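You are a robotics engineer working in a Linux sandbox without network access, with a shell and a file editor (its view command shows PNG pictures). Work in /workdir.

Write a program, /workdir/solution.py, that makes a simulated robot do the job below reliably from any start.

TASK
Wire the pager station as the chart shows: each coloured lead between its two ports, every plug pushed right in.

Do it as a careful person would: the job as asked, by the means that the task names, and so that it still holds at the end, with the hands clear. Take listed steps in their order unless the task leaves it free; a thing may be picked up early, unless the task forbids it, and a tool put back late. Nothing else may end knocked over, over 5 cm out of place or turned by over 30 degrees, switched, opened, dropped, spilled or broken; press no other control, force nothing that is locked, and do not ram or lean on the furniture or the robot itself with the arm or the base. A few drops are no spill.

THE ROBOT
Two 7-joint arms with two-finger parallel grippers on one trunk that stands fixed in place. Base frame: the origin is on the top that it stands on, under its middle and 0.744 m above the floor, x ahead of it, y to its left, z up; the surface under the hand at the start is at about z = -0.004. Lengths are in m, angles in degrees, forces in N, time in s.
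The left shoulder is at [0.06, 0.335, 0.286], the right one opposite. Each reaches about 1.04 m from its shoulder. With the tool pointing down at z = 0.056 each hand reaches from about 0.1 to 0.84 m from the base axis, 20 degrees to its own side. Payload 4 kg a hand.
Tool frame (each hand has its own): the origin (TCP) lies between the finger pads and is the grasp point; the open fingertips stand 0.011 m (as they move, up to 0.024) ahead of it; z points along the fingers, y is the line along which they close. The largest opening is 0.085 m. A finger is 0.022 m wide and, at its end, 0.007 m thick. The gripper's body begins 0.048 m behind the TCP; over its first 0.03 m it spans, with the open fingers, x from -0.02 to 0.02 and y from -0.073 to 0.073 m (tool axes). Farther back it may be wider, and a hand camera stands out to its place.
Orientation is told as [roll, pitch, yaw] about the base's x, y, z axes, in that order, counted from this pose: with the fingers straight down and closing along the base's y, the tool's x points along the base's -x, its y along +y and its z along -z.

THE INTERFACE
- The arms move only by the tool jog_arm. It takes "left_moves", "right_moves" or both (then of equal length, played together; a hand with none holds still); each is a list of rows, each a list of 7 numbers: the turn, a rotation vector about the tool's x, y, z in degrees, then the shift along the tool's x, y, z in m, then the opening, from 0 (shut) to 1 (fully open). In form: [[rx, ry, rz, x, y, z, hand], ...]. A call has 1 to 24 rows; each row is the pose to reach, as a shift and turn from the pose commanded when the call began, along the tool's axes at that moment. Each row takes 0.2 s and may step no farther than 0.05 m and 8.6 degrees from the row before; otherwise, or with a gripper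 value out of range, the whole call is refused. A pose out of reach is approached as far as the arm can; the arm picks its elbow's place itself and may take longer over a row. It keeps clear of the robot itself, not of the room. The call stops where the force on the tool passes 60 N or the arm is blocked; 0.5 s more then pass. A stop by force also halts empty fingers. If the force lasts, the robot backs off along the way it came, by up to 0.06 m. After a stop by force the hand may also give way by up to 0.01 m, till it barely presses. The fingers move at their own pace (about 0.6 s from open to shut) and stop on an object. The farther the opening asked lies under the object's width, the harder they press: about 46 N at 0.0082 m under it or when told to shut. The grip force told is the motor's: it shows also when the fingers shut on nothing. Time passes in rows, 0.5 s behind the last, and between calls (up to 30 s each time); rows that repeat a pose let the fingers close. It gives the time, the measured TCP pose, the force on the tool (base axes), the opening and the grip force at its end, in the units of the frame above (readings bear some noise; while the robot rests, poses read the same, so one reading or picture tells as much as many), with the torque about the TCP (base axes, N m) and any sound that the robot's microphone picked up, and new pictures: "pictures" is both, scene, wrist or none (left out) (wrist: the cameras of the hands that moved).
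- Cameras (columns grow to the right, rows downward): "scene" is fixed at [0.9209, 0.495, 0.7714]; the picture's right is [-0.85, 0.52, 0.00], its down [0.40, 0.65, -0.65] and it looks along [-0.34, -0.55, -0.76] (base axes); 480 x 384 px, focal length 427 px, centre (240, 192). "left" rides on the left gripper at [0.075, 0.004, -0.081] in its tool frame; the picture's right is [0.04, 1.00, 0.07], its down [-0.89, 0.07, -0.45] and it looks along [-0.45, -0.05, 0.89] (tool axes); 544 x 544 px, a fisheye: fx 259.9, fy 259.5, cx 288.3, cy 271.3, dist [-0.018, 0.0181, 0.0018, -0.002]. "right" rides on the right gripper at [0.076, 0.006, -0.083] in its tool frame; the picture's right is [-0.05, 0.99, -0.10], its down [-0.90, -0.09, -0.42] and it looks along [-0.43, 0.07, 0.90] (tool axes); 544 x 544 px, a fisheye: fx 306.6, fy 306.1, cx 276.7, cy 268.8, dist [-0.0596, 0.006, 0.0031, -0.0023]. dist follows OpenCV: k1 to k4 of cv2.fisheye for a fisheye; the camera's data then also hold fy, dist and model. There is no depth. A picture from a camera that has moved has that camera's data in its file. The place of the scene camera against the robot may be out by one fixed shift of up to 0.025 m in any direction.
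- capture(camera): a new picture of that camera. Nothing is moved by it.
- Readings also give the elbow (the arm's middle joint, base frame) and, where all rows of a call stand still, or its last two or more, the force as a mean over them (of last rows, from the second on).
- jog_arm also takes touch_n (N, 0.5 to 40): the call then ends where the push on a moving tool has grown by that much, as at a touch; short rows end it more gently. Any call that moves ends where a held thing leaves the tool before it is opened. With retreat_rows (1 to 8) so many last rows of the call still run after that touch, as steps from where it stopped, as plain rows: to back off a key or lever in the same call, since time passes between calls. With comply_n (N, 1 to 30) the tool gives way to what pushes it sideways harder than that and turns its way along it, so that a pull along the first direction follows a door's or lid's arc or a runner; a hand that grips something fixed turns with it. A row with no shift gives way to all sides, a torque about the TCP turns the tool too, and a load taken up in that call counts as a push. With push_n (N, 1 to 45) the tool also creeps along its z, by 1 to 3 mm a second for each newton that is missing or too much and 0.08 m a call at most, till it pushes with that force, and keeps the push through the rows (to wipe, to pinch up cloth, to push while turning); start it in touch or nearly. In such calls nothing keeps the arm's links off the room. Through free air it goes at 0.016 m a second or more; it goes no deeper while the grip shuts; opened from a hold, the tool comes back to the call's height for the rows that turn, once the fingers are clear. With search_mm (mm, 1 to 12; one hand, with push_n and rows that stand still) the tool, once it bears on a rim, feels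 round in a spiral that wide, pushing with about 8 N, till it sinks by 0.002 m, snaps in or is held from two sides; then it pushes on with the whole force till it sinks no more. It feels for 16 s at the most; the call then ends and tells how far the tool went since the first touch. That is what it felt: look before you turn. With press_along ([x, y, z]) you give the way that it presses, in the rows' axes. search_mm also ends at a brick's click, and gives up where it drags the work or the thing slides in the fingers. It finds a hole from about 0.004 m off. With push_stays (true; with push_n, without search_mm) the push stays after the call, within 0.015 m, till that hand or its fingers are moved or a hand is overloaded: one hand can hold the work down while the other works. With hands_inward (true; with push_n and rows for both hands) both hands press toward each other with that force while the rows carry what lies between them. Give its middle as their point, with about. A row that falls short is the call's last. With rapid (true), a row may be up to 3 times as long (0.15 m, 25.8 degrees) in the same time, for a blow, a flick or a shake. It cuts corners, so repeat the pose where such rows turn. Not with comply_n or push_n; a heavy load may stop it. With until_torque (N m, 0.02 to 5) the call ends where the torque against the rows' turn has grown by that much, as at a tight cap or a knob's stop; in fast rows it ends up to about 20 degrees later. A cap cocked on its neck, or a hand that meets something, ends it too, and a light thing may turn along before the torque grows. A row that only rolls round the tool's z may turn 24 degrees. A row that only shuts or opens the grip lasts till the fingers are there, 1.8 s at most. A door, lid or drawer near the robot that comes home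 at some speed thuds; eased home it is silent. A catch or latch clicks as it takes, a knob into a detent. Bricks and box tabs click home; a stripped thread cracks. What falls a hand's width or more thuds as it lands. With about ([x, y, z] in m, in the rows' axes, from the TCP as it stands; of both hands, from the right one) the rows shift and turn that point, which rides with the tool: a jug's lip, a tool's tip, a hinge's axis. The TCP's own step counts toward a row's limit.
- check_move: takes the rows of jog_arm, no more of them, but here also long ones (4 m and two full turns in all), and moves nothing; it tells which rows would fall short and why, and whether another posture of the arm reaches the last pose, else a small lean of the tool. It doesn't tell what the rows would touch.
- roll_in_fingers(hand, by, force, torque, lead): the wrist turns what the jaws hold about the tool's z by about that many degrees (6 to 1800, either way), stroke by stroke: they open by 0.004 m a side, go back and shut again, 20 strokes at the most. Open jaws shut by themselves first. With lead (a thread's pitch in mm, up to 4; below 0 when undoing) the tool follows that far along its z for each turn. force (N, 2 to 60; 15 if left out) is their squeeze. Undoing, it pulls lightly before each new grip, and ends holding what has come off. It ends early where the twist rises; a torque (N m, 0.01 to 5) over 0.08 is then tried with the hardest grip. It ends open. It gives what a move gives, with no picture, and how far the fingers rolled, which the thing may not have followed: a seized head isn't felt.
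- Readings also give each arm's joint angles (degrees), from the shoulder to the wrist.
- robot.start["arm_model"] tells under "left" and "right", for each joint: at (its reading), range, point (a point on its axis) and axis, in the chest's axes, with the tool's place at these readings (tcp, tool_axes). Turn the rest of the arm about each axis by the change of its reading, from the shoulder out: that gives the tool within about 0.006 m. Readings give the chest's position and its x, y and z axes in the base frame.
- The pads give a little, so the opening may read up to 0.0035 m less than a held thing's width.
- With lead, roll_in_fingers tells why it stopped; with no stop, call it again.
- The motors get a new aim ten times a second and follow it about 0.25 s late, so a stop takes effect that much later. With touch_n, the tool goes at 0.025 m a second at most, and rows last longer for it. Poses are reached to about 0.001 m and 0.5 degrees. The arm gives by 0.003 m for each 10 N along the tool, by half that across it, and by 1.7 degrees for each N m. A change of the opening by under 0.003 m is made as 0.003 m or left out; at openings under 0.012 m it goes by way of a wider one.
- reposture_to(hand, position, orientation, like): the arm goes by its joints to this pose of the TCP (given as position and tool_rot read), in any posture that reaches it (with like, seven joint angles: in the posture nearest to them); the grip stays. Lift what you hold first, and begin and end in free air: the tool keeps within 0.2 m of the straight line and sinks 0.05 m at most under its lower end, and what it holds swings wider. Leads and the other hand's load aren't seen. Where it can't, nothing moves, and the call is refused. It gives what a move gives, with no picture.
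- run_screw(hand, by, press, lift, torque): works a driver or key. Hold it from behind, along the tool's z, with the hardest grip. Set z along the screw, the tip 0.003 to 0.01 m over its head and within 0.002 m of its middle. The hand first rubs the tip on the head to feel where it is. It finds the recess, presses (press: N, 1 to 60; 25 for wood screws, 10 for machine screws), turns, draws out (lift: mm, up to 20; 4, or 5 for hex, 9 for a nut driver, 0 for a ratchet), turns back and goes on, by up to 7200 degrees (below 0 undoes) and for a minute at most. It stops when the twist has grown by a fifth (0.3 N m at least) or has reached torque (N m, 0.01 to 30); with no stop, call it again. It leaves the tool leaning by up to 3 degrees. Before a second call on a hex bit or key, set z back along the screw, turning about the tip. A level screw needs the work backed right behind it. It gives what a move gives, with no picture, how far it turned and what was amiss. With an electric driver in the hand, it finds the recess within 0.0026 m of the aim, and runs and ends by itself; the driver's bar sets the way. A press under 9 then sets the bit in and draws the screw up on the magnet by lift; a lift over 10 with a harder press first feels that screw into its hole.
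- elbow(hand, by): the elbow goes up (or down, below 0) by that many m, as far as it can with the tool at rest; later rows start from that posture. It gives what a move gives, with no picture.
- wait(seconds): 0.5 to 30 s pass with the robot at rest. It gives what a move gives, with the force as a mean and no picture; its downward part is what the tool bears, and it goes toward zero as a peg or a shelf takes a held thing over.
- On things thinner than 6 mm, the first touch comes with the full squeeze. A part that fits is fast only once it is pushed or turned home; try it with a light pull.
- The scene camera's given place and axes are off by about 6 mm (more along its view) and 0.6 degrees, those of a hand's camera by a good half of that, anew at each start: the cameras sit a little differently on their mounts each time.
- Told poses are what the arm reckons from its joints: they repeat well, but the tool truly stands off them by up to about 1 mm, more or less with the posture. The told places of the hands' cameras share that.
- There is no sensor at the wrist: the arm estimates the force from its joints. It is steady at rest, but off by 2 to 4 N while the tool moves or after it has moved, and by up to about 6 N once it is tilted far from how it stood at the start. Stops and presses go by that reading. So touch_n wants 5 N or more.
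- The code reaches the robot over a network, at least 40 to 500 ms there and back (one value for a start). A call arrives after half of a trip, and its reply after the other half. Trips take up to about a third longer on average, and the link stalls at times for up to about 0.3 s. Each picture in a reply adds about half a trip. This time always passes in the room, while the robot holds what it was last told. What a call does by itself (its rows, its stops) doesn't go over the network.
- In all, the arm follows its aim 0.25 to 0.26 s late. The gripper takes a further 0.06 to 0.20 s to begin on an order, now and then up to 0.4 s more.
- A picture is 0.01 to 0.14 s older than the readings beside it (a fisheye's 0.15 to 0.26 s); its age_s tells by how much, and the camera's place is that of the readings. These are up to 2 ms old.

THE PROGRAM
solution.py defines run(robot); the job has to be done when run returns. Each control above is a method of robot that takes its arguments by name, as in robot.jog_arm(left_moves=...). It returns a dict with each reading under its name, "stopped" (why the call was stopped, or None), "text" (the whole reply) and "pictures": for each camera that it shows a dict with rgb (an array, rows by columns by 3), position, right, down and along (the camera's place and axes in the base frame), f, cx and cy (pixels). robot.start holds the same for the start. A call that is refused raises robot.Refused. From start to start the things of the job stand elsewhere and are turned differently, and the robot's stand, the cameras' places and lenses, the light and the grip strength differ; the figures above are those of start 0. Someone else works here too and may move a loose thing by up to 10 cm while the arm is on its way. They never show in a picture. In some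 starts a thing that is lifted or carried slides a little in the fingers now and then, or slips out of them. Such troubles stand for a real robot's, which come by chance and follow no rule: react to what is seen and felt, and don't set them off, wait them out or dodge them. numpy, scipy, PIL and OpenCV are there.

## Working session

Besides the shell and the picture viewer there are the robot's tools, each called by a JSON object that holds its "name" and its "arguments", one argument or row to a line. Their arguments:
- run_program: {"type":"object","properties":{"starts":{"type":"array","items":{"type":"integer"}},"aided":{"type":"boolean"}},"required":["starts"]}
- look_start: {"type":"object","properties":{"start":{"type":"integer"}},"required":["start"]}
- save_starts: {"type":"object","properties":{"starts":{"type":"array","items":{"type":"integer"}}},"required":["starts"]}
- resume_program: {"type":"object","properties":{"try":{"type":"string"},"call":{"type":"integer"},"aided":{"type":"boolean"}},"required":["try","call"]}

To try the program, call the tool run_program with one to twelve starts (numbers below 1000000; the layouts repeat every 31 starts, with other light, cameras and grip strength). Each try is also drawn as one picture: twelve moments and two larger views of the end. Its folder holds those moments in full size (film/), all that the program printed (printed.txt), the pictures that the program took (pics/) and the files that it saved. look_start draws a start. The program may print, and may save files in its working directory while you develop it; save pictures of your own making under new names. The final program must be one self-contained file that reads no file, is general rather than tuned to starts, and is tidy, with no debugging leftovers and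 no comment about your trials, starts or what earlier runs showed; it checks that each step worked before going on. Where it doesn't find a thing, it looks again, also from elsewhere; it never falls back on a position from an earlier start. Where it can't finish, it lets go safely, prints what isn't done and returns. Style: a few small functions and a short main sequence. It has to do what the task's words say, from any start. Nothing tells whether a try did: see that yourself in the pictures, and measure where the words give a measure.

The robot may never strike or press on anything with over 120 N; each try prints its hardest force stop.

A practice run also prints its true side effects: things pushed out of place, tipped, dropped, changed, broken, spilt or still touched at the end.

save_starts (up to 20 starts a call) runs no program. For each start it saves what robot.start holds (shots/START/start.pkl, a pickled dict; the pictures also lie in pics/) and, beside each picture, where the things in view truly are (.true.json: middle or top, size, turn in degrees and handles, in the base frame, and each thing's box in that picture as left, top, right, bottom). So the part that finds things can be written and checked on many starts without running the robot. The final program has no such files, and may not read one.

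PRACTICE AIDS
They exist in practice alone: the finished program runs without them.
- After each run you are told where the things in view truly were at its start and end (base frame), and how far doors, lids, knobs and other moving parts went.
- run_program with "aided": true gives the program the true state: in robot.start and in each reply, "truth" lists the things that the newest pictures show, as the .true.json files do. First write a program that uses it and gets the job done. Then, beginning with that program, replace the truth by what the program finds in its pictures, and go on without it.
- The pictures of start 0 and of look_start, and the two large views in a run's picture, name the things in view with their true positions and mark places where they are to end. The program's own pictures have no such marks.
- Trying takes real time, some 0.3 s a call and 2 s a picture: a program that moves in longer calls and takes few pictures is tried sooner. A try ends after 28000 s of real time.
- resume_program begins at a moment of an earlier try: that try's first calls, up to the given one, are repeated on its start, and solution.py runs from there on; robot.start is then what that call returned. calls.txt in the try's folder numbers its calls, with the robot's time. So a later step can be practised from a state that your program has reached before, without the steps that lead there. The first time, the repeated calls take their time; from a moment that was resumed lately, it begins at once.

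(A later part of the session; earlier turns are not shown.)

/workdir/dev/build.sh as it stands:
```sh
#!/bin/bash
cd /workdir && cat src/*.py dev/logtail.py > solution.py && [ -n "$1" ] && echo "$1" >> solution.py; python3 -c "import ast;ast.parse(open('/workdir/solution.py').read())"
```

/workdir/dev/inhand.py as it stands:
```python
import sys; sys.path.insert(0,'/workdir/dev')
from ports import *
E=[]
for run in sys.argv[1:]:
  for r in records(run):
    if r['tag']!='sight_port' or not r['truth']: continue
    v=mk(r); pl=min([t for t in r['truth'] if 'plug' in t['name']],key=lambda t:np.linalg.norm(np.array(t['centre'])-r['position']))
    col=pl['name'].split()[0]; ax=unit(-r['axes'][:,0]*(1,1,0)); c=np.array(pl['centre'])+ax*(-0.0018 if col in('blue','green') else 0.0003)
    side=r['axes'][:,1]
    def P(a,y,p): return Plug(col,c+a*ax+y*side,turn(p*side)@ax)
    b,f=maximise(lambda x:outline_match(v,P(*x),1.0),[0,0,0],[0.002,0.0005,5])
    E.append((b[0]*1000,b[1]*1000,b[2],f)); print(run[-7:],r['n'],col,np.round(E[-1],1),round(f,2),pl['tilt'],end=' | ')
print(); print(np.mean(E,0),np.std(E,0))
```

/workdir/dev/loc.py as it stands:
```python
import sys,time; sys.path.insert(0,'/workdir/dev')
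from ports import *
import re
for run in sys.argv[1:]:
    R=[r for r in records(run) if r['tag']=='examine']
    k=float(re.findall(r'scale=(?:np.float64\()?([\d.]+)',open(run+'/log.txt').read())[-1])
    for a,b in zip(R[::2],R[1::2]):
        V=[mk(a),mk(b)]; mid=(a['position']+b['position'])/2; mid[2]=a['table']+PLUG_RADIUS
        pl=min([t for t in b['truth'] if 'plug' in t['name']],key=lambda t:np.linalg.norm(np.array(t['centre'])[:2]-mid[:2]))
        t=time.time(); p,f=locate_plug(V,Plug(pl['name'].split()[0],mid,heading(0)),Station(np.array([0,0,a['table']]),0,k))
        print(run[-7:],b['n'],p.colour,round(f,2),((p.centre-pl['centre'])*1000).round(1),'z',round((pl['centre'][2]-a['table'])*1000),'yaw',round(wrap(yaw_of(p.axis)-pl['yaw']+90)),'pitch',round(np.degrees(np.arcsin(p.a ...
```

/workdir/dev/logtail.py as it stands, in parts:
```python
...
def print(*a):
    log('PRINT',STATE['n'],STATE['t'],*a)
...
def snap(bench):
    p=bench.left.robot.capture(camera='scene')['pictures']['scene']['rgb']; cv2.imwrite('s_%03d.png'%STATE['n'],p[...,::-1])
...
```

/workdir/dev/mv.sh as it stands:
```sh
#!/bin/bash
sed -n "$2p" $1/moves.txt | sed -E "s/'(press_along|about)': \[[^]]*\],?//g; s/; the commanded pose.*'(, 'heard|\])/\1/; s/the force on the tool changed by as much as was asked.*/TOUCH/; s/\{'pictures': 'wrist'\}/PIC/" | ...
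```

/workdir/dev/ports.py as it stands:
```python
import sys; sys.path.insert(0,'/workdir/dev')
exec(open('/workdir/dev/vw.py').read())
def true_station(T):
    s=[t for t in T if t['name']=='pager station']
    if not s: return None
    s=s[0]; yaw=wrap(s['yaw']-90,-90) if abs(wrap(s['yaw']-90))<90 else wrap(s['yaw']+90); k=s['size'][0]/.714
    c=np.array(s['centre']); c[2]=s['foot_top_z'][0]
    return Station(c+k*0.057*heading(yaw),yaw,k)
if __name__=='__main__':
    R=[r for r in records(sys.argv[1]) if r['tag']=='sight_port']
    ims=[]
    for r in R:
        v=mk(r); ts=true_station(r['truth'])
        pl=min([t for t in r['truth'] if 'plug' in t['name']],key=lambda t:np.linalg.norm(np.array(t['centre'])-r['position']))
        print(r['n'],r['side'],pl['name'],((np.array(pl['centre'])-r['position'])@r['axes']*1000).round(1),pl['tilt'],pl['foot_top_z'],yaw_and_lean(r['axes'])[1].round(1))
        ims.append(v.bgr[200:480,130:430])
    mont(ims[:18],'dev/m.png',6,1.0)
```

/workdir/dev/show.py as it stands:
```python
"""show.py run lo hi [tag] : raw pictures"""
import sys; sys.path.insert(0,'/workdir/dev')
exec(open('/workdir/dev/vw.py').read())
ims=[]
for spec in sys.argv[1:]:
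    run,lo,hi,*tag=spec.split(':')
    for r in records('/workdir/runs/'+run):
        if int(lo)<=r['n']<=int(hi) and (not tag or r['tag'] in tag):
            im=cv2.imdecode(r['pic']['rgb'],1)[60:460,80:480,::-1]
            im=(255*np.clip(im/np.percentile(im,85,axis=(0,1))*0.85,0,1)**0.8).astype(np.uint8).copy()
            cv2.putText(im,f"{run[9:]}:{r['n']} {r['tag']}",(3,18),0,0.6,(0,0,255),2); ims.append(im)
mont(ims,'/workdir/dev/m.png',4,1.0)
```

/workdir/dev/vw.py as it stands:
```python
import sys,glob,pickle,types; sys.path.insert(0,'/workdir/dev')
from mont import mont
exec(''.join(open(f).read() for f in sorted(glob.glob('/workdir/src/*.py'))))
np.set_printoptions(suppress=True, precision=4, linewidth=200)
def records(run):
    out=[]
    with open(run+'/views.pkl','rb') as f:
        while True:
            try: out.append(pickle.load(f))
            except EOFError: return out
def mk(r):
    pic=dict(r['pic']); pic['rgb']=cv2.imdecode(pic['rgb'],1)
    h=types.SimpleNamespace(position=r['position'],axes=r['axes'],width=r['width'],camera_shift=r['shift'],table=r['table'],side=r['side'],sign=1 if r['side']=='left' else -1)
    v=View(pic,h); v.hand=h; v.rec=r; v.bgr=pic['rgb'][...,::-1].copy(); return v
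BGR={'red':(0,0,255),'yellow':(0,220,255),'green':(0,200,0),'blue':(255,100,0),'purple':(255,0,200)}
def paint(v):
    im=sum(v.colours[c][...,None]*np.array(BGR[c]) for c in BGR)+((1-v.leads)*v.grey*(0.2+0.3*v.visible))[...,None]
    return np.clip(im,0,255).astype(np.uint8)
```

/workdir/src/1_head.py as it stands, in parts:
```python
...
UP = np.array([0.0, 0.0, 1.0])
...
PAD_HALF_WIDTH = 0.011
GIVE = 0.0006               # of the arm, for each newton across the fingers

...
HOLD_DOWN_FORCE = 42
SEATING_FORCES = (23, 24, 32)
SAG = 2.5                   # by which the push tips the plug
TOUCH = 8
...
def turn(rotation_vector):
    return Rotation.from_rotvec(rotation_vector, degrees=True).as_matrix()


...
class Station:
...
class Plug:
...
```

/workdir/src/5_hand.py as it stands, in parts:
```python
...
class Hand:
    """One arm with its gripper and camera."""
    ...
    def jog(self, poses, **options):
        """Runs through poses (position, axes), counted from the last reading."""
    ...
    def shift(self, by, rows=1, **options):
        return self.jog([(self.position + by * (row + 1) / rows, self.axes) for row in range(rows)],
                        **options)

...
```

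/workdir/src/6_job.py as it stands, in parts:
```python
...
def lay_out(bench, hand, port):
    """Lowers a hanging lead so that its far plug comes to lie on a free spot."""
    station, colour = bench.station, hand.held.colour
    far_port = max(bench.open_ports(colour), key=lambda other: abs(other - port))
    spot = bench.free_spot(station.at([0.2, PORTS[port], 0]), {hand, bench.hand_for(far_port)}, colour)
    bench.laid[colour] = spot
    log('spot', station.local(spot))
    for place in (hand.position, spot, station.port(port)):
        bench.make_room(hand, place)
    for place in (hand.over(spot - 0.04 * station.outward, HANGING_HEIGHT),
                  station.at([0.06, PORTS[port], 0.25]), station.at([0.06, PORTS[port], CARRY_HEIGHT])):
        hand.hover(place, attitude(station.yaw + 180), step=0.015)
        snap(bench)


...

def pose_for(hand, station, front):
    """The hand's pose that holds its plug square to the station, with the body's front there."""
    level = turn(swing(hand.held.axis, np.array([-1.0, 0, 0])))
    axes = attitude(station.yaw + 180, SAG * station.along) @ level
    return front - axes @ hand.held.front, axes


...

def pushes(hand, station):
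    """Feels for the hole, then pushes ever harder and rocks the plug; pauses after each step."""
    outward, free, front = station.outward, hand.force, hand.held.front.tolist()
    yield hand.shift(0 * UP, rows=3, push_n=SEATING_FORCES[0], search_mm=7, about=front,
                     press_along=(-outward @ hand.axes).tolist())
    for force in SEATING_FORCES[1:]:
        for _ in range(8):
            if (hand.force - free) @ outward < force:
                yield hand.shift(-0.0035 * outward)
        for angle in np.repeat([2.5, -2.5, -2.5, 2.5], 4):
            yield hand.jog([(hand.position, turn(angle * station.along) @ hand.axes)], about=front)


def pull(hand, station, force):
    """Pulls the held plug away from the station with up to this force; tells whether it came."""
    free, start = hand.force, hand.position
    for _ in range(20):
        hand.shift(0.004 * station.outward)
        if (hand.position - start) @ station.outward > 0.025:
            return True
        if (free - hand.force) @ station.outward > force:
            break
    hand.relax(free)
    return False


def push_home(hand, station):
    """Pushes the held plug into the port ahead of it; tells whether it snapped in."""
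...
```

View /workdir/dev/m.png

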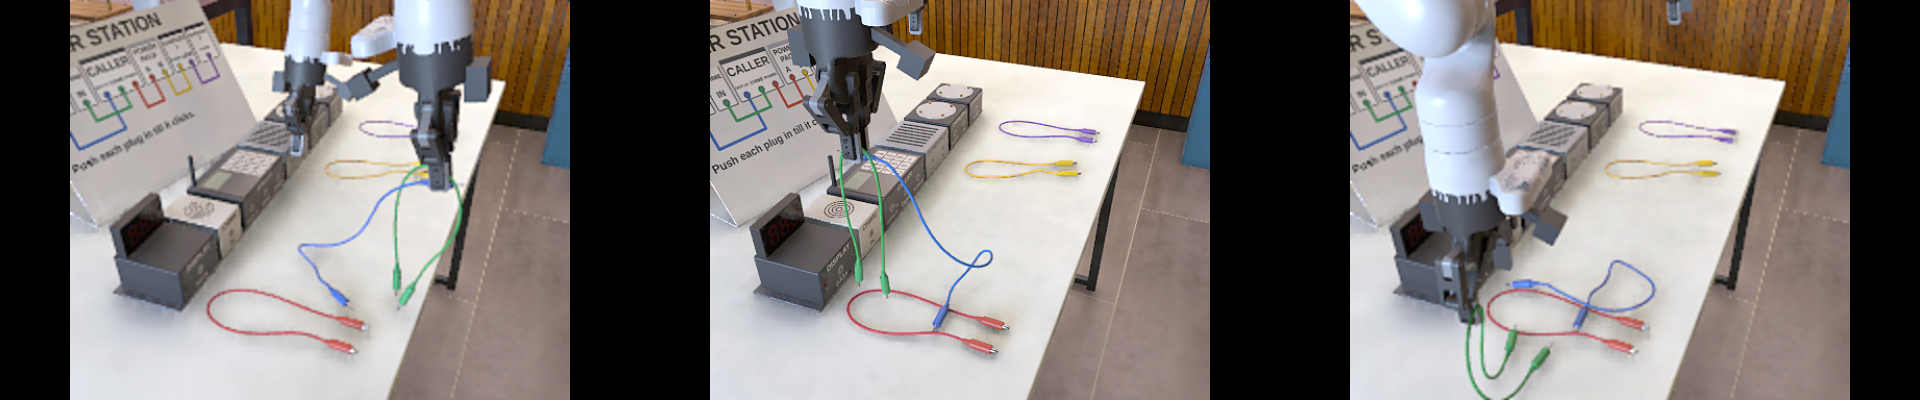

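```bash
cd /workdir && sed -i "s/mid=(a\['position'\]+b\['position'\])\/2;/mid=b['position'].copy();/; s/,round(time.time()-t,1))/,a['side'][0],round(((a['position']-b['position'])@b['axes'])[1],1))/" dev/loc.py && python3 dev/loc.py runs/013_start*; python3 dev/inhand.py runs/013_start* | tr '|' '\n'
```

```text
start10 31 green 0.78 [-0.7 -0.4 -1.7] z 6 yaw 180 pitch -1.8 0 r -0.1
start10 63 green 0.73 [ 1.3  0.6 -1. ] z 9 yaw -162 pitch -18.2 15 r 0.1
start10 82 green 0.72 [-0.5  0.5 -2.5] z 6 yaw 0 pitch -3.2 0 r -0.1
start10 113 green 0.67 [ 1.8  1.2 -0.6] z 9 yaw -34 pitch -17.3 16 r 0.1
start10 124 green 0.71 [ 1.4  1.3 -0.7] z 9 yaw -34 pitch -17.0 16 r 0.1
start10 135 green 0.65 [ 1.9  1.2 -0.4] z 9 yaw -35 pitch -16.4 16 r 0.1
start19 32 yellow 0.74 [ 0.2  0.1 -2.3] z 6 yaw 2 pitch 0.7 0 l 0.1
start19 63 yellow 0.75 [-0.3  1.5 -1.7] z 6 yaw 179 pitch 2.1 0 l -0.1
start19 91 yellow 0.75 [ 0.4  0.5 -0.5] z 5 yaw 0 pitch 0.9 0 l 0.1
start19 118 green 0.79 [-1.4  0.1 -0.4] z 5 yaw -180 pitch -1.3 0 r -0.1
start19 149 green 0.78 [-1.1 -0.4 -1.5] z 6 yaw 0 pitch -1.4 0 r -0.1
start19 178 purple 0.7 [ 0.5 -0.  -1. ] z 6 yaw 1 pitch 2.3 0 l 0.1
start26 32 blue 0.75 [-0.3 -0.8 -0.2] z 6 yaw -169 pitch 1.5 0 r -0.1
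start26 64 blue 0.82 [ 1.5 -0.4  0.4] z 9 yaw -10 pitch -14.8 15 r 0.1
start26 87 blue 0.79 [ 0.6 -0.4 -0.5] z 9 yaw -21 pitch -15.6 14 r 0.1
start26 106 blue 0.7 [-0.1  0.6 -0.1] z 6 yaw 179 pitch -5.3 1 r 0.1
start26 182 blue 0.75 [ 2.1 -0.5  0.6] z 33 yaw 180 pitch 1.2 -1 r 0.1
start26 207 blue 0.75 [ 1.1 -1.6 -0.3] z 6 yaw 179 pitch -3.1 0 r 0.1
_start3 31 purple 0.85 [ 1.7  0.8 -0.1] z 6 yaw 0 pitch 0.4 0 l 0.1
_start3 62 purple 0.83 [ 1.4  0.8 -0.2] z 6 yaw 0 pitch -1.4 0 l -0.1
_start3 90 green 0.79 [-2.1  0.5 -1.1] z 6 yaw -179 pitch -0.3 0 r -0.1
_start3 123 green 0.75 [-1.3  0.1 -1.1] z 6 yaw 1 pitch -0.4 0 r -0.1
_start3 154 yellow 0.77 [ 1.8 -0.7 -0.3] z 5 yaw -179 pitch 2.1 0 l 0.1
_start3 192 yellow 0.74 [1.4 0.6 1. ] z 5 yaw 0 pitch 3.8 0 l 0.1
start10 90 green [-0.3  0.4 -3.1  0.7] 0.73 93 
 start19 71 yellow [-0.4  0.4 -5.   0.7] 0.74 92 
 start19 99 yellow [ -0.5   0.3 -12.5   0.7] 0.73 94 
 start19 130 green [ 0.8  0.2 -5.2  0.7] 0.73 92 
 start19 157 green [ 1.3 -0.  -7.4  0.7] 0.74 94 
 start26 117 blue [1.4 0.8 1.2 0.7] 0.71 91 
 start26 215 blue [ 1.9 -0.   2.3  0.7] 0.67 92 
 _start3 43 purple [ 1.7  0.3 -2.5  0.8] 0.81 92 
 _start3 70 purple [ 0.6 -0.1 -3.2  0.7] 0.74 92 
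 _start3 103 green [ 0.4 -0.5 -3.6  0.7] 0.73 92 
 _start3 132 green [ 0.4 -0.3 -2.3  0.7] 0.73 94 
 _start3 169 yellow [  0.4   0.4 -39.8   0.8] 0.84 97 
 _start3 200 yellow [ 0.   0.1 -6.3  0.7] 0.75 92 
 
[ 0.5921  0.152  -6.7366  0.7416] [ 0.755   0.3345 10.2008  0.0418]
```

```bash
cd /workdir && dev/mv.sh runs/013_start26 120,172 200 | sed -E 's/J=\[[^]]*\]//; s/ t=[0-9.]+//; s/w=0.0[0-9]+//; s/\{\}//' | cut -c1-150;  dev/mv.sh runs/013_start26 190,197 200 | sed -E 's/J=\[[^]]*\]//; s/ t=[0-9.]+//'; dev/mv.sh runs/013_start26 220,229 300 | sed -E 's/J=\[[^]]*\]//; s/ t=[0-9.]+//'
```

```text
120 l n=9 [ 0.4453 -0.166 0.0843] err=[ 0.8 -0.4 15.8] [20.1, -0.1, 173.7] F=[-0.2 1.3 -0.6] w=0.0  {'touch_n': 8} ["stopped in row 7 (left hand): TOU
121 l n=5 [ 0.4452 -0.1662 0.0843] err=[-0.1 -0.2 0. ] [20.7, -0.1, 173.4] F=[-11.5 16.3 39. ] w=0.0  {'push_n': 42, 'push_stays': True, } 
122 r n=2 [ 0.5083 -0.3503 0.0867] err=[0.1 0.5 0.5] [0.3, -2.3, 173.8] F=[ 0.7 -1.3 -0.9]   
123 r n=3 [ 0.5026 -0.3502 0.0458] err=[-0.6 0.1 -0.4] [-0.4, -2.5, 173.3] F=[ 1.4 1.2 -0.1]   
124 r n=3 [ 0.4791 -0.3482 0.0481] err=[-23.5 2. 2.3] [-0.6, -0.1, 173.3] F=[ 1.7 1.7 -2.3]   {'push_n': 23, 'search_mm': 7, } ['the right tool went s
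125 r n=1 [ 0.479 -0.3483 0.0484] err=[ 3.4 -0.5 0.3] [-0.6, 0.3, 173.3] F=[ 7.1 1.3 -3.5]   
126 r n=1 [ 0.4789 -0.3483 0.0485] err=[ 3.4 -0.4 0.1] [-0.6, 0.7, 173.2] F=[11.8 1.3 -4.5]   
127 r n=1 [ 0.4788 -0.3483 0.0488] err=[ 3.4 -0.4 0.3] [-0.6, 1.4, 173.2] F=[18.4 -0.6 -6.6]   
128 r n=1 [ 0.4786 -0.3483 0.049 ] err=[ 3.3 -0.4 0.2] [-0.7, 2.0, 173.1] F=[ 23.2 -0.6 -10.1]   
129 r n=1 [ 0.4784 -0.3483 0.0491] err=[ 3.3 -0.4 0.1] [-0.7, 2.5, 173.1] F=[ 28.3 -1.7 -12.2]   
130 r n=1 [ 0.4782 -0.3481 0.0487] err=[-0.2 0.2 -0.4] [-0.6, -0.4, 173.3] F=[26. -3.2 -7.7]    
131 r n=1 [ 0.4782 -0.3484 0.0479] err=[ 0. -0.3 -0.8] [-0.5, -2.6, 173.1] F=[24.3 -3.5 -8.2]    
132 r n=1 [ 0.4783 -0.3483 0.0469] err=[ 0.1 0.1 -1. ] [-0.6, -5.2, 173.1] F=[24.6 -2.3 -7.1]    
133 r n=1 [ 0.4787 -0.3485 0.0467] err=[ 0.4 -0.2 -0.2] [-0.7, -7.3, 173.1] F=[21.8 -0.7 -5.7]    
134 r n=1 [ 0.4784 -0.348 0.0477] err=[-0.3 0.5 1. ] [-0.5, -5.3, 173.4] F=[23.6 -2.9 -8. ]    
135 r n=1 [ 0.4773 -0.3482 0.0487] err=[-1.1 -0.2 1. ] [-0.9, -3.1, 173.4] F=[25. -1.2 -7.4]    
136 r n=1 [ 0.4767 -0.348 0.0489] err=[-0.6 0.2 0.2] [-0.7, -1.0, 173.3] F=[24.4 -1.3 -8.3]    
137 r n=1 [ 0.4754 -0.3479 0.0494] err=[-1.3 0.1 0.5] [-0.8, 1.4, 173.3] F=[23.3 -1.5 -8.5]    
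138 r n=1 [ 0.4744 -0.3476 0.0496] err=[-1. 0.3 0.2] [-0.6, 3.9, 173.3] F=[22.8 -3. -6.2]    
139 r n=1 [ 0.4734 -0.3476 0.0493] err=[-1. 0. -0.3] [-0.6, 6.4, 173.2] F=[ 25. -1.1 -11.3]    
140 r n=1 [ 0.4723 -0.3475 0.0495] err=[-1.1 0.1 0.2] [-0.7, 8.5, 173.3] F=[ 24.3 -0.7 -13.6]    
141 r n=1 [ 0.4722 -0.3474 0.0495] err=[-0.1 0.1 0. ] [-0.7, 8.8, 173.3] F=[ 27.5 -2.2 -10.9]    
142 r n=1 [ 0.4718 -0.3474 0.0495] err=[-0.4 0. 0. ] [-0.7, 8.7, 173.4] F=[ 22.6 -1.5 -12.5]    
143 r n=1 [ 0.4724 -0.3476 0.0491] err=[ 0.6 -0.2 -0.4] [-1.0, 6.9, 173.3] F=[ 21.7 0.1 -12.3]    
144 r n=1 [ 0.4733 -0.3478 0.0483] err=[ 0.9 -0.2 -0.8] [-0.8, 4.1, 173.2] F=[ 20.6 -1.9 -11.2]    
145 r n=1 [ 0.4739 -0.348 0.0481] err=[ 0.6 -0.2 -0.2] [-0.9, 1.8, 173.2] F=[ 18.4 -0.1 -10.2]    
146 r n=1 [ 0.4737 -0.3479 0.0484] err=[ 3.3 -0.3 0.3] [-0.6, 2.4, 173.1] F=[ 24.8 -1.9 -12.2]   
147 r n=1 [ 0.4733 -0.348 0.0489] err=[ 3.1 -0.5 0.5] [-0.7, 2.8, 173.1] F=[ 28.2 -3.6 -13.6]   
148 r n=1 [ 0.4691 -0.348 0.0498] err=[-0.7 -0.4 0.9] [-0.6, 2.6, 173.0] F=[ 28.5 -5.9 -13.2]   
149 r n=1 [ 0.469 -0.348 0.0499] err=[ 3.4 -0.4 0.1] [-0.7, 2.9, 173.0] F=[ 32.3 -6.4 -13.9]   
150 r n=1 [ 0.4657 -0.348 0.0502] err=[ 0.2 -0.4 0.3] [-0.6, 3.2, 172.9] F=[ 31.6 -7.7 -14.1]   
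151 r n=1 [ 0.4651 -0.3481 0.0502] err=[ 2.9 -0.5 0. ] [-0.7, 3.4, 172.9] F=[ 34.4 -9.9 -14.2]   
152 r n=1 [ 0.4658 -0.3481 0.0495] err=[ 0.7 0. -0.7] [-0.8, 1.3, 172.8] F=[ 33. -9.8 -14. ]    
153 r n=1 [ 0.4664 -0.3483 0.0488] err=[ 0.6 -0.2 -0.7] [-0.7, -0.9, 173.0] F=[ 31.4 -8.7 -12.7]    
154 r n=1 [ 0.4669 -0.3484 0.0487] err=[ 0.5 -0.1 -0.1] [-0.7, -2.9, 173.0] F=[28.5 -8.6 -9.1]    
155 r n=1 [ 0.4676 -0.3482 0.0487] err=[0.7 0.2 0. ] [-0.7, -5.8, 173.1] F=[28.1 -7.2 -7.9]    
156 r n=1 [ 0.4671 -0.3485 0.0494] err=[-0.5 -0.3 0.7] [-0.7, -4.1, 173.0] F=[31. -7.6 -9.5]    
157 r n=1 [ 0.466 -0.3482 0.0503] err=[-1.1 0.3 0.9] [-0.6, -1.6, 173.1] F=[31.1 -9.6 -8.7]    
158 r n=1 [ 0.4654 -0.3482 0.0506] err=[-0.6 0. 0.3] [-0.7, 0.3, 172.9] F=[ 32.4 -8.8 -10.1]    
159 r n=1 [ 0.4647 -0.3481 0.051 ] err=[-0.7 0.1 0.4] [-0.6, 2.4, 172.9] F=[ 34.8 -8.5 -11.7]    
160 r n=1 [ 0.461 -0.3482 0.0515] err=[-3.7 -0.1 0.5] [-0.6, 4.8, 172.9] F=[ 35.1 -6.7 -14.6]    
161 r n=1 [ 0.4598 -0.3484 0.0516] err=[-1.2 -0.2 0.1] [-0.7, 5.4, 172.8] F=[ 35.2 -8.1 -12.3]    
162 r n=1 [ 0.4572 -0.3485 0.0518] err=[-2.6 -0.1 0.2] [-0.8, 6.3, 172.2] F=[ 36.4 -8. -11.9]    
163 r n=1 [ 0.4561 -0.3488 0.0521] err=[-1.1 -0.3 0.3] [-0.9, 7.9, 171.8] F=[ 39.4 -10.4 -10.8]    
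164 r n=1 [ 0.4557 -0.3488 0.0522] err=[-0.4 0. 0.1] [-0.8, 8.4, 172.2] F=[ 33.2 -9. -11. ]    
165 r n=1 [ 0.4561 -0.3485 0.0519] err=[ 0.4 0.3 -0.3] [-0.3, 7.4, 173.0] F=[27. -7.8 -8.7]    
166 r n=1 [ 0.4559 -0.3484 0.0513] err=[-0.2 0.1 -0.6] [-0.3, 4.6, 172.8] F=[26.8 -9.7 -8. ]    
167 r n=1 [ 0.4566 -0.3484 0.051 ] err=[ 0.7 0. -0.3] [-0.3, 2.6, 173.0] F=[24.2 -7.7 -7.3]    
168 r n=2 [ 0.4574 -0.3488 0.0508] err=[-12.9 4.9 4.1] [-0.4, 0.6, 173.1] F=[ 0.9 0.7 12.4]   
169 r n=1 [ 0.4576 -0.3488 0.0507] err=[-3.8 0.4 -0.1] [-0.4, 0.0, 173.1] F=[-4.9 1.6 16. ]   
170 r n=1 [ 0.4578 -0.3488 0.0506] err=[-3.8 0.4 -0.1] [-0.3, -0.6, 173.1] F=[-9.6 3.2 15.8]   
171 r n=2 [ 0.4578 -0.3488 0.0507] err=[ 6.3 -1.5 -1.9] [-0.4, -0.3, 173.2] F=[0.1 1.8 8.5]   
172 r n=1 [ 0.4583 -0.3489 0.0509] err=[ 0.5 -0.1 0.2] [-0.3, -0.2, 173.0] F=[ 2.2 -0.4 -0.9]   
190 l n=5 [ 0.4334 -0.1665 0.0842] err=[ 0. 0.1 -0.1] [20.6, -0.1, 170.7] F=[-10.7 15.7 39.4] w=0.0  {'push_n': 42, 'push_stays': True, } 
191 r n=3 [ 0.4617 -0.3491 0.0478] err=[-1.1 0.2 1. ] [0.5, 1.0, 172.5] F=[ 7.5 -2.7 -6.2] w=0.0099  {'push_n': 23, 'search_mm': 7, } ['the right tool went since th
192 r n=1 [ 0.4615 -0.349 0.0479] err=[ 3.3 -0.4 0.1] [0.5, 1.5, 172.6] F=[12.7 -6.1 -6.7] w=0.0099  
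193 r n=1 [ 0.4613 -0.349 0.0481] err=[ 3.3 -0.5 0.2] [0.5, 1.9, 172.6] F=[17.8 -7. -8.7] w=0.0099  
194 r n=1 [ 0.4613 -0.349 0.0481] err=[ 3.5 -0.5 0. ] [0.5, 2.1, 172.5] F=[ 25.6 -8.9 -12.7] w=0.0099  
195 r n=1 [ 0.4601 -0.3488 0.0476] err=[-1.2 0.2 -0.5] [0.7, 0.1, 172.2] F=[ 22.8 -8.3 -10.7] w=0.0099  {} ['heard: snap']
196 r n=2 [ 0.4611 -0.3491 0.0464] err=[-12.8 6.8 5.6] [0.4, -2.3, 172.4] F=[-0.6 3.8 11.7] w=0.0099  
197 r n=1 [ 0.4612 -0.3493 0.0463] err=[ 0.1 -0.2 -0.1] [0.4, -2.1, 172.3] F=[ 1. 0.4 -0.4] w=0.0267  
220 r n=2 [ 0.5147 -0.198 0.0868] err=[-0.1 0.2 0.6] [-0.1, -2.2, 171.7] F=[ 0.7 -1.5 -1.2] w=0.0099  
221 r n=3 [ 0.5096 -0.198 0.0459] err=[-0.3 -0.6 -0.3] [0.0, -2.2, 171.7] F=[2. 2.3 0.6] w=0.0099  
222 r n=3 [ 0.4879 -0.1949 0.0481] err=[-21.7 3.1 2.2] [-0.2, -0.2, 171.3] F=[ 2.6 1.7 -0.1] w=0.0099  {'push_n': 23, 'search_mm': 7, } ['the right tool went since the first touch: [-0.0056, 0.0005, 0.0009]', 'stopped in row 3 (right hand): it sank and bears again,
223 r n=1 [ 0.4877 -0.1949 0.0484] err=[ 3.3 -0.5 0.3] [-0.4, 0.3, 171.2] F=[ 8. 1.6 -1.7] w=0.0099  
224 r n=1 [ 0.4875 -0.1949 0.0486] err=[ 3.3 -0.5 0.2] [-0.4, 0.7, 171.1] F=[12.5 -0.6 -3.1] w=0.0099  
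225 r n=1 [ 0.4873 -0.195 0.0488] err=[ 3.3 -0.6 0.2] [-0.5, 1.2, 171.0] F=[16.1 -1.4 -4.7] w=0.0099  
226 r n=1 [ 0.4872 -0.1951 0.049 ] err=[ 3.4 -0.6 0.2] [-0.6, 1.6, 170.9] F=[20.7 -1.6 -6. ] w=0.0099  
227 r n=1 [ 0.4868 -0.1952 0.0491] err=[ 3.1 -0.6 0.1] [-0.7, 2.3, 170.7] F=[ 27.8 -3.3 -11.5] w=0.0099  
228 r n=1 [ 0.4838 -0.1943 0.0483] err=[-3. 0.9 -0.8] [-0.6, -0.8, 171.0] F=[21. -1.8 -6.3] w=0.0099  {} ['heard: snap']
229 r n=2 [ 0.4847 -0.1946 0.0473] err=[-10.5 2.2 3.1] [-0.4, -2.5, 171.3] F=[2. 1. 8.8] w=0.0099  
```

```bash
cd /workdir && sed -n 125,128p runs/013_start26/calls.txt | cut -c1-200; python3 - <<'P'
p='/workdir/src/6_job.py'; s=open(p).read()
i=s.index('def pushes'); j=s.index('def pull(')
s=s[:i]+'''def pushes(hand, station):
    """Feels for the hole, then pushes straight and ever harder, rocking the plug; pauses after each step."""
    outward, free, front = station.outward, hand.force, hand.held.front.tolist()
    square = pose_for(hand, station, 0, sag=0)[1]
    yield hand.shift(0 * UP, rows=3, push_n=SEARCH_FORCE, search_mm=7, about=front,
                     press_along=(-outward @ hand.axes).tolist())
    for force in SEATING_FORCES:
        for tilt in ROCKING:
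            step = np.clip(GIVE * (hand.force - free - force * outward), -0.004, 0.004)
            yield hand.jog([(hand.position + step, turn(tilt * station.along) @ square)], about=front)


'''+s[j:]
s=s.replace('def pose_for(hand, station, front):','def pose_for(hand, station, front, sag=SAG):').replace('180, SAG * station.along','180, sag * station.along')
s=s.replace("        snap(bench)\n","")
open(p,'w').write(s)
p='/workdir/src/1_head.py'; s=open(p).read()
s=s.replace('SEATING_FORCES = (23, 24, 32)\n','SEARCH_FORCE = 23\nSEATING_FORCES = (27, 35)\nROCKING = (0, 0, 0, 0, 0, 2, 4, 6, 3, 0, -2, -4, -2, 0)\n')
s=s.replace('GIVE = 0.0006               # of the arm, for each newton across the fingers','GIVE = np.array([0.0006, 0.0006, 0.0002])   # of the arm, for each newton')
open(p,'w').write(s)
P
cat > dev/exp3.py <<'P'
def _run(robot):
    h=Hand(robot,'right'); h.opening=0; st=Station(np.array([0.4911,-0.0566,-0.005]),-6.344,0.962)
    h.held=Plug('blue',np.array([-0.0025,0,0.0193]),np.array([-1.,0,0]))
    print(push_home(h,st))
P
dev/build.sh "$(cat dev/exp3.py)"
```

```text
125 312.5 s jog_arm
126 314.0 s jog_arm
127 321.2 s jog_arm
128 322.2 s jog_arm
```

{"name": "resume_program", "arguments": {
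  "try": "013_start26",
  "call": 126,
  "aided": true
}}

```text
start 26: the program ran to its end; ended at 353 s after 30 calls; force stops 0; side effects: ps station is still touched; ps blue lead b is still touched; ps green lead is still touched; picture: runs/014_start26/film.png
truly, at the start (base frame, m): blue station lead middle [0.454, -0.278, -0.002]; blue station plug middle [0.569, -0.282, 0.001], turned -112.0 degrees; blue station plug middle [0.563, -0.321, 0.001], turned -100.0 degrees; green station lead middle [0.568, -0.239, 0.0]; green station plug middle [0.674, -0.287, 0.001], turned 53.0 degrees; green station plug middle [0.649, -0.321, 0.001], turned 51.0 degrees; red station lead middle [0.56, -0.373, -0.001]; red station plug middle [0.675, -0.367, 0.001], turned 80.0 degrees; red station plug middle [0.668, -0.407, 0.001], turned 80.0 degrees; yellow station lead middle [0.63, 0.029, -0.001]; yellow station plug middle [0.735, 0.073, 0.001], turned -75.0 degrees; yellow station plug middle [0.745, 0.035, 0.001], turned -75.0 degrees; purple station lead middle [0.66, 0.211, -0.001]; purple station plug middle [0.774, 0.224, 0.001], turned 84.0 degrees; purple station plug middle [0.77, 0.184, 0.001], turned 84.0 degrees; pager station middle [0.433, -0.053, 0.055], turned 83.0 degrees
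truly, at the end (base frame, m): blue station lead middle [0.588, -0.366, 0.021]; blue station plug middle [0.56, -0.276, 0.001], turned 45.0 degrees; blue station plug middle [0.473, -0.347, 0.028], turned 85.0 degrees; green station lead middle [0.488, -0.38, 0.013]; green station plug middle [0.581, -0.438, 0.001], turned -84.0 degrees; green station plug middle [0.512, -0.431, 0.002], turned 33.0 degrees; red station lead middle [0.56, -0.376, -0.001]; red station plug middle [0.676, -0.367, 0.001], turned 81.0 degrees; red station plug middle [0.668, -0.407, 0.001], turned 82.0 degrees; yellow station lead middle [0.63, 0.029, -0.001]; yellow station plug middle [0.735, 0.073, 0.001], turned -75.0 degrees; yellow station plug middle [0.745, 0.035, 0.001], turned -75.0 degrees; purple station lead middle [0.66, 0.211, -0.001]; purple station plug middle [0.774, 0.224, 0.001], turned 84.0 degrees; purple station plug middle [0.77, 0.184, 0.001], turned 84.0 degrees; pager station middle [0.438, -0.053, 0.055], turned 84.0 degrees
t 352.6 calls 30 | 30 352.6000 False
```

```bash
cd /workdir && sed -i 's/ | cut -c1-/ | sed -E "s,J=\\[[^]]*\\],,; s, t=[0-9.]+,,; s,\\{ *\\},," | cut -c1-/' dev/mv.sh && dev/mv.sh runs/014_start26 1,40 170
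```

```text
1 r n=3 [ 0.4792 -0.3482 0.0482] err=[-23.5 2.1 2.5] [-0.6, -0.1, 173.3] F=[ 1.7 1.7 -2.3] w=0.0099  {'push_n': 23, 'search_mm': 7, } ['the right tool went since the firs
2 r n=1 [ 0.479 -0.3478 0.0486] err=[ 3.8 -1.7 0.8] [0.1, 0.6, 173.8] F=[ 7.7 -1.8 -1.6] w=0.0099   
3 r n=1 [ 0.4791 -0.348 0.0484] err=[ 4.1 -0.2 0.1] [0.2, 0.3, 173.3] F=[14. -2.1 -3.1] w=0.0099   
4 r n=1 [ 0.4789 -0.3479 0.0487] err=[3.8 0.3 0.9] [-0.4, 1.0, 173.7] F=[19. -2.4 -4.3] w=0.0099   
5 r n=1 [ 0.4787 -0.3478 0.0485] err=[3.8 0.5 0.6] [0.1, 0.5, 173.6] F=[25.2 -1.2 -7. ] w=0.0099   
6 r n=1 [ 0.4777 -0.3476 0.0482] err=[ 0.8 -0.2 1.1] [0.1, -0.5, 173.8] F=[23.5 -2.2 -1.1] w=0.0099   
7 r n=1 [ 0.4776 -0.3478 0.0479] err=[ 2.7 0. -0.1] [-0.4, -1.1, 173.7] F=[28.2 -1.1 -4.6] w=0.0099   
8 r n=1 [ 0.4781 -0.3479 0.0469] err=[ 0.5 -0.5 -0.1] [0.0, -4.0, 173.5] F=[25.8 -2.3 -1. ] w=0.0099   
9 r n=1 [ 0.4785 -0.3479 0.0467] err=[ 1.9 0.3 -0. ] [0.0, -5.7, 173.7] F=[26.6 -0.6 0.9] w=0.0099   
10 r n=1 [ 0.4776 -0.3478 0.0475] err=[ 0.1 -0.6 0.6] [0.2, -3.6, 173.6] F=[29.2 -2.5 -2. ] w=0.0099   
11 r n=1 [ 0.4762 -0.3475 0.0486] err=[-2. 0.7 1.5] [0.0, -0.1, 173.9] F=[29. -2.4 -2.9] w=0.0099   
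12 r n=1 [ 0.4752 -0.3475 0.049 ] err=[-1.5 0.4 1. ] [0.0, 1.9, 173.6] F=[28.3 -1.5 -0.8] w=0.0099   
13 r n=1 [ 0.4741 -0.3475 0.0487] err=[-1.1 -0.2 -0.2] [-0.3, 3.9, 173.7] F=[27.4 -1.9 -1.9] w=0.0099   
14 r n=1 [ 0.4746 -0.3475 0.0482] err=[ 1. 0.1 -0.1] [0.0, 2.5, 173.7] F=[28.1 -1.5 -1.3] w=0.0099   
15 r n=1 [ 0.4754 -0.3476 0.0473] err=[ 0.9 -0.3 -0.7] [0.1, -0.1, 173.7] F=[27.9 -0.4 2. ] w=0.0099   
16 r n=1 [ 0.4752 -0.3475 0.0475] err=[ 3.8 -1.3 -0.2] [0.1, 0.5, 173.7] F=[30.7 -3.2 -0.4] w=0.0099   
17 r n=1 [ 0.4751 -0.3475 0.0476] err=[3.2 0.3 0.2] [0.1, 0.7, 173.7] F=[30.9 -3.3 -2. ] w=0.0099   
18 r n=1 [ 0.4752 -0.3476 0.0475] err=[3.3 0.3 0.3] [-0.2, 0.4, 173.6] F=[31.3 -6. -2.1] w=0.0099   
19 r n=1 [ 0.4751 -0.3476 0.0476] err=[2.8 2. 0.5] [-0.3, 0.6, 173.6] F=[30.2 -5.3 0. ] w=0.0099   
20 r n=1 [ 0.4751 -0.3477 0.0475] err=[ 3.6 1.5 -0.1] [-0.3, 0.4, 173.6] F=[29.9 -3.8 -0.5] w=0.0099   
21 r n=1 [ 0.4755 -0.3479 0.0472] err=[ 4.2 0.5 -0.2] [-0.4, -0.8, 173.4] F=[ 1.1 0.8 -2.1] w=0.0099   ['stops so far: 1', 'stopped in row 1 (right hand): the arm was blo
22 r n=1 [ 0.4764 -0.3477 0.0471] err=[ 4.9 -1.9 0.3] [-0.1, -2.9, 173.5] F=[ 5. -2.3 -1.3] w=0.0099   ['stops so far: 1']
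23 r n=1 [ 0.4771 -0.3477 0.0468] err=[ 4.7 -0.2 -0.1] [0.2, -5.5, 173.5] F=[11.4 -1.9 -0.8] w=0.0099   ['stops so far: 1']
24 r n=1 [ 0.4766 -0.3475 0.0476] err=[ 3.5 -0.3 0.9] [0.1, -3.2, 174.2] F=[18.9 -4.5 -2.2] w=0.0099   ['stops so far: 1']
25 r n=1 [ 0.4755 -0.3476 0.0486] err=[2.9 1. 1.4] [-0.4, 0.1, 173.7] F=[25.3 -1.5 -4.5] w=0.0099   ['stops so far: 1']
26 r n=1 [ 0.4741 -0.3473 0.0488] err=[ 2.6 -0.4 1.1] [0.0, 2.8, 173.4] F=[30.4 -3.9 -8.4] w=0.0105   ['stops so far: 1']
27 r n=1 [ 0.4729 -0.3475 0.0488] err=[2.3 0.5 1.7] [0.0, 4.4, 173.6] F=[33.2 -3.6 -7.8] w=0.0099   ['stops so far: 1']
28 r n=1 [ 0.4734 -0.3476 0.0483] err=[2.3 0.5 1. ] [-0.1, 2.8, 173.5] F=[31.5 -2.7 -2.2] w=0.0099   ['stops so far: 1']
29 r n=1 [ 0.4743 -0.3473 0.0477] err=[ 3.7 0.3 -0.2] [-0.1, 0.3, 174.0] F=[30. -4.8 0.3] w=0.0099   ['stops so far: 1']
30 r n=2 [ 0.4748 -0.3474 0.0475] err=[-16.7 3.5 -0.3] [-0.1, -1.5, 174.2] F=[9.8 3.1 8. ] w=0.0099  ['stops so far: 1']
```

```bash
cd /workdir && python3 dev/show.py 013_start26:110:216:sight_port:examine
```

```text
(no output)
```

View /workdir/dev/m.png

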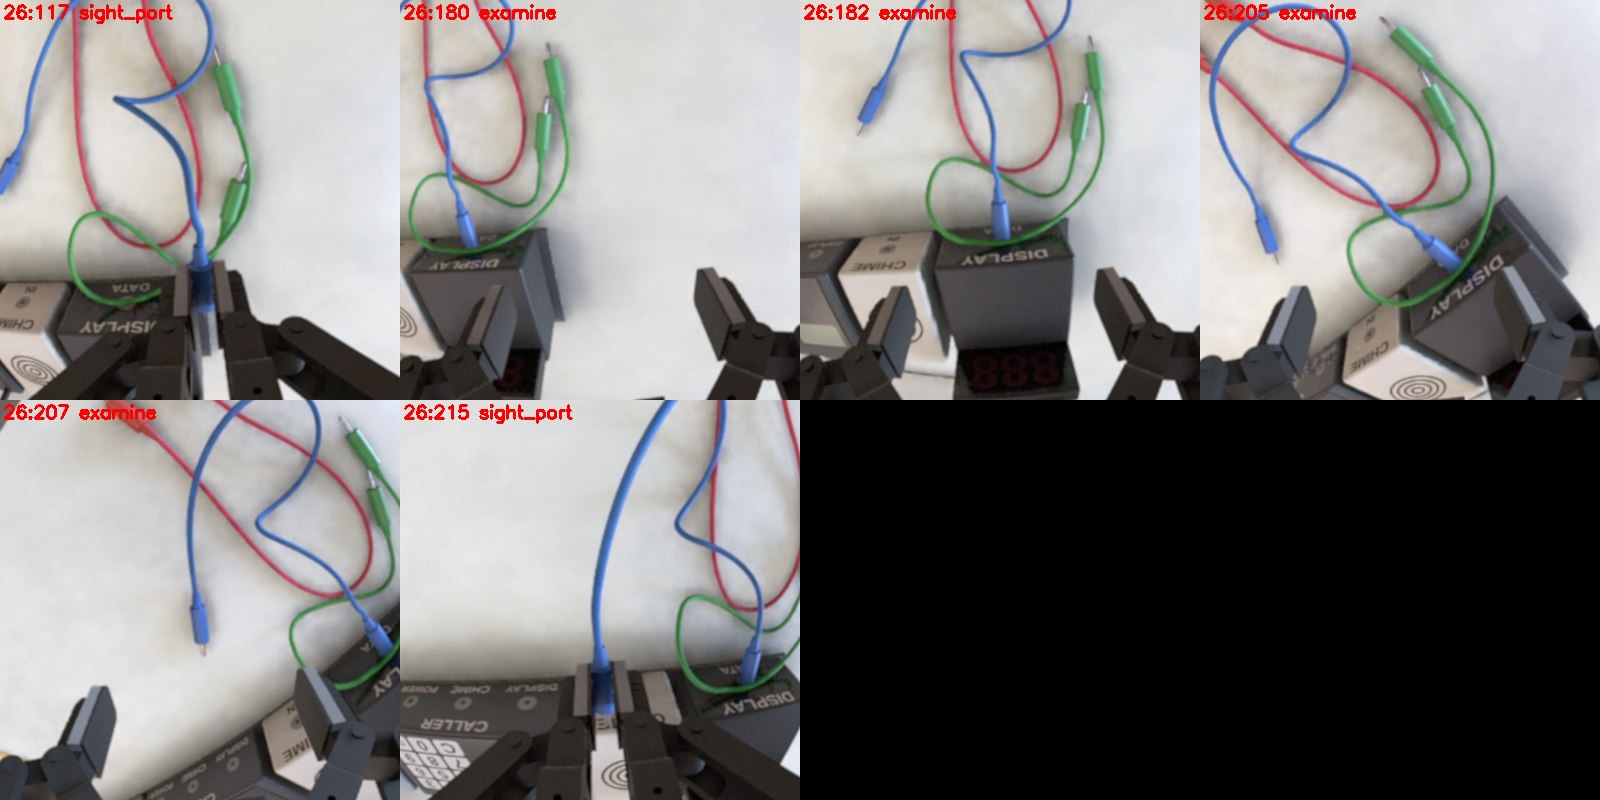

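```bash
cd /workdir && cat > dev/exp3.py <<'P'
def _run(robot):
    h=Hand(robot,'right'); h.opening=0; st=Station(np.array([0.4861,-0.0592,-0.005]),-8.426,0.962)
    h.held=Plug('blue',np.array([-0.003,0,0.0194]),np.array([-1.,0,0]))
    print(push_home(h,st))
P
dev/build.sh "$(cat dev/exp3.py)"
```

```text
(no output)
```

{"name": "resume_program", "arguments": {
  "try": "013_start26",
  "call": 224,
  "aided": true
}}

```text
start 26: the program ran to its end; ended at 499 s after 6 calls; force stops 0; side effects: ps station is still touched; ps blue lead a is still touched; picture: runs/015_start26/film.png
truly, at the start (base frame, m): blue station lead middle [0.454, -0.278, -0.002]; blue station plug middle [0.569, -0.282, 0.001], turned -112.0 degrees; blue station plug middle [0.563, -0.321, 0.001], turned -100.0 degrees; green station lead middle [0.568, -0.239, 0.0]; green station plug middle [0.674, -0.287, 0.001], turned 53.0 degrees; green station plug middle [0.649, -0.321, 0.001], turned 51.0 degrees; red station lead middle [0.56, -0.373, -0.001]; red station plug middle [0.675, -0.367, 0.001], turned 80.0 degrees; red station plug middle [0.668, -0.407, 0.001], turned 80.0 degrees; yellow station lead middle [0.63, 0.029, -0.001]; yellow station plug middle [0.735, 0.073, 0.001], turned -75.0 degrees; yellow station plug middle [0.745, 0.035, 0.001], turned -75.0 degrees; purple station lead middle [0.66, 0.211, -0.001]; purple station plug middle [0.774, 0.224, 0.001], turned 84.0 degrees; purple station plug middle [0.77, 0.184, 0.001], turned 84.0 degrees; pager station middle [0.433, -0.053, 0.055], turned 83.0 degrees
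truly, at the end (base frame, m): blue station lead middle [0.563, -0.287, 0.028]; blue station plug middle [0.479, -0.193, 0.028], turned 77.0 degrees; blue station plug middle [0.457, -0.349, 0.029], turned 82.0 degrees; green station lead middle [0.461, -0.375, 0.033]; green station plug middle [0.535, -0.429, 0.006], turned 7.0 degrees; green station plug middle [0.51, -0.425, 0.001], turned -109.0 degrees; red station lead middle [0.56, -0.376, -0.001]; red station plug middle [0.676, -0.367, 0.001], turned 81.0 degrees; red station plug middle [0.668, -0.407, 0.001], turned 82.0 degrees; yellow station lead middle [0.63, 0.029, -0.001]; yellow station plug middle [0.735, 0.073, 0.001], turned -75.0 degrees; yellow station plug middle [0.745, 0.035, 0.001], turned -75.0 degrees; purple station lead middle [0.66, 0.211, -0.001]; purple station plug middle [0.774, 0.224, 0.001], turned 84.0 degrees; purple station plug middle [0.77, 0.184, 0.001], turned 84.0 degrees; pager station middle [0.433, -0.054, 0.055], turned 81.0 degrees
t 499.3 calls 6 | 6 499.3000 True
```

```bash
cd /workdir && dev/mv.sh runs/015_start26 1,40 170
```

```text
1 r n=3 [ 0.4954 -0.1967 0.0526] err=[-21. 5.3 4.8] [-0.8, 2.5, 170.2] F=[ 2. 0.8 -2.2] w=0.0105  {'push_n': 23, 'search_mm': 7, } ['the right tool went since the first t
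2 r n=1 [ 0.4963 -0.1959 0.0515] err=[ 4.9 -1.8 -0.7] [-0.1, 0.8, 171.4] F=[ 6.5 -1.7 -2.1] w=0.0105   
3 r n=1 [ 0.4964 -0.1959 0.0514] err=[ 4.1 -1.1 0.3] [0.0, 0.6, 171.3] F=[13.2 -4.3 -3. ] w=0.0105   
4 r n=1 [ 0.4962 -0.1958 0.052 ] err=[3.8 0.5 1.1] [-0.1, 0.6, 171.6] F=[18.5 -3.3 -5. ] w=0.0105   
5 r n=1 [ 0.493 -0.1952 0.0518] err=[0.8 0.4 0.7] [-0.1, 0.1, 171.7] F=[20.5 -0.7 -2.3] w=0.0105   ['heard: snap']
6 r n=2 [ 0.4933 -0.1951 0.0514] err=[-11.3 0.8 0. ] [0.3, -1.6, 171.8] F=[ 1. -2.7 6.4] w=0.0099  
```

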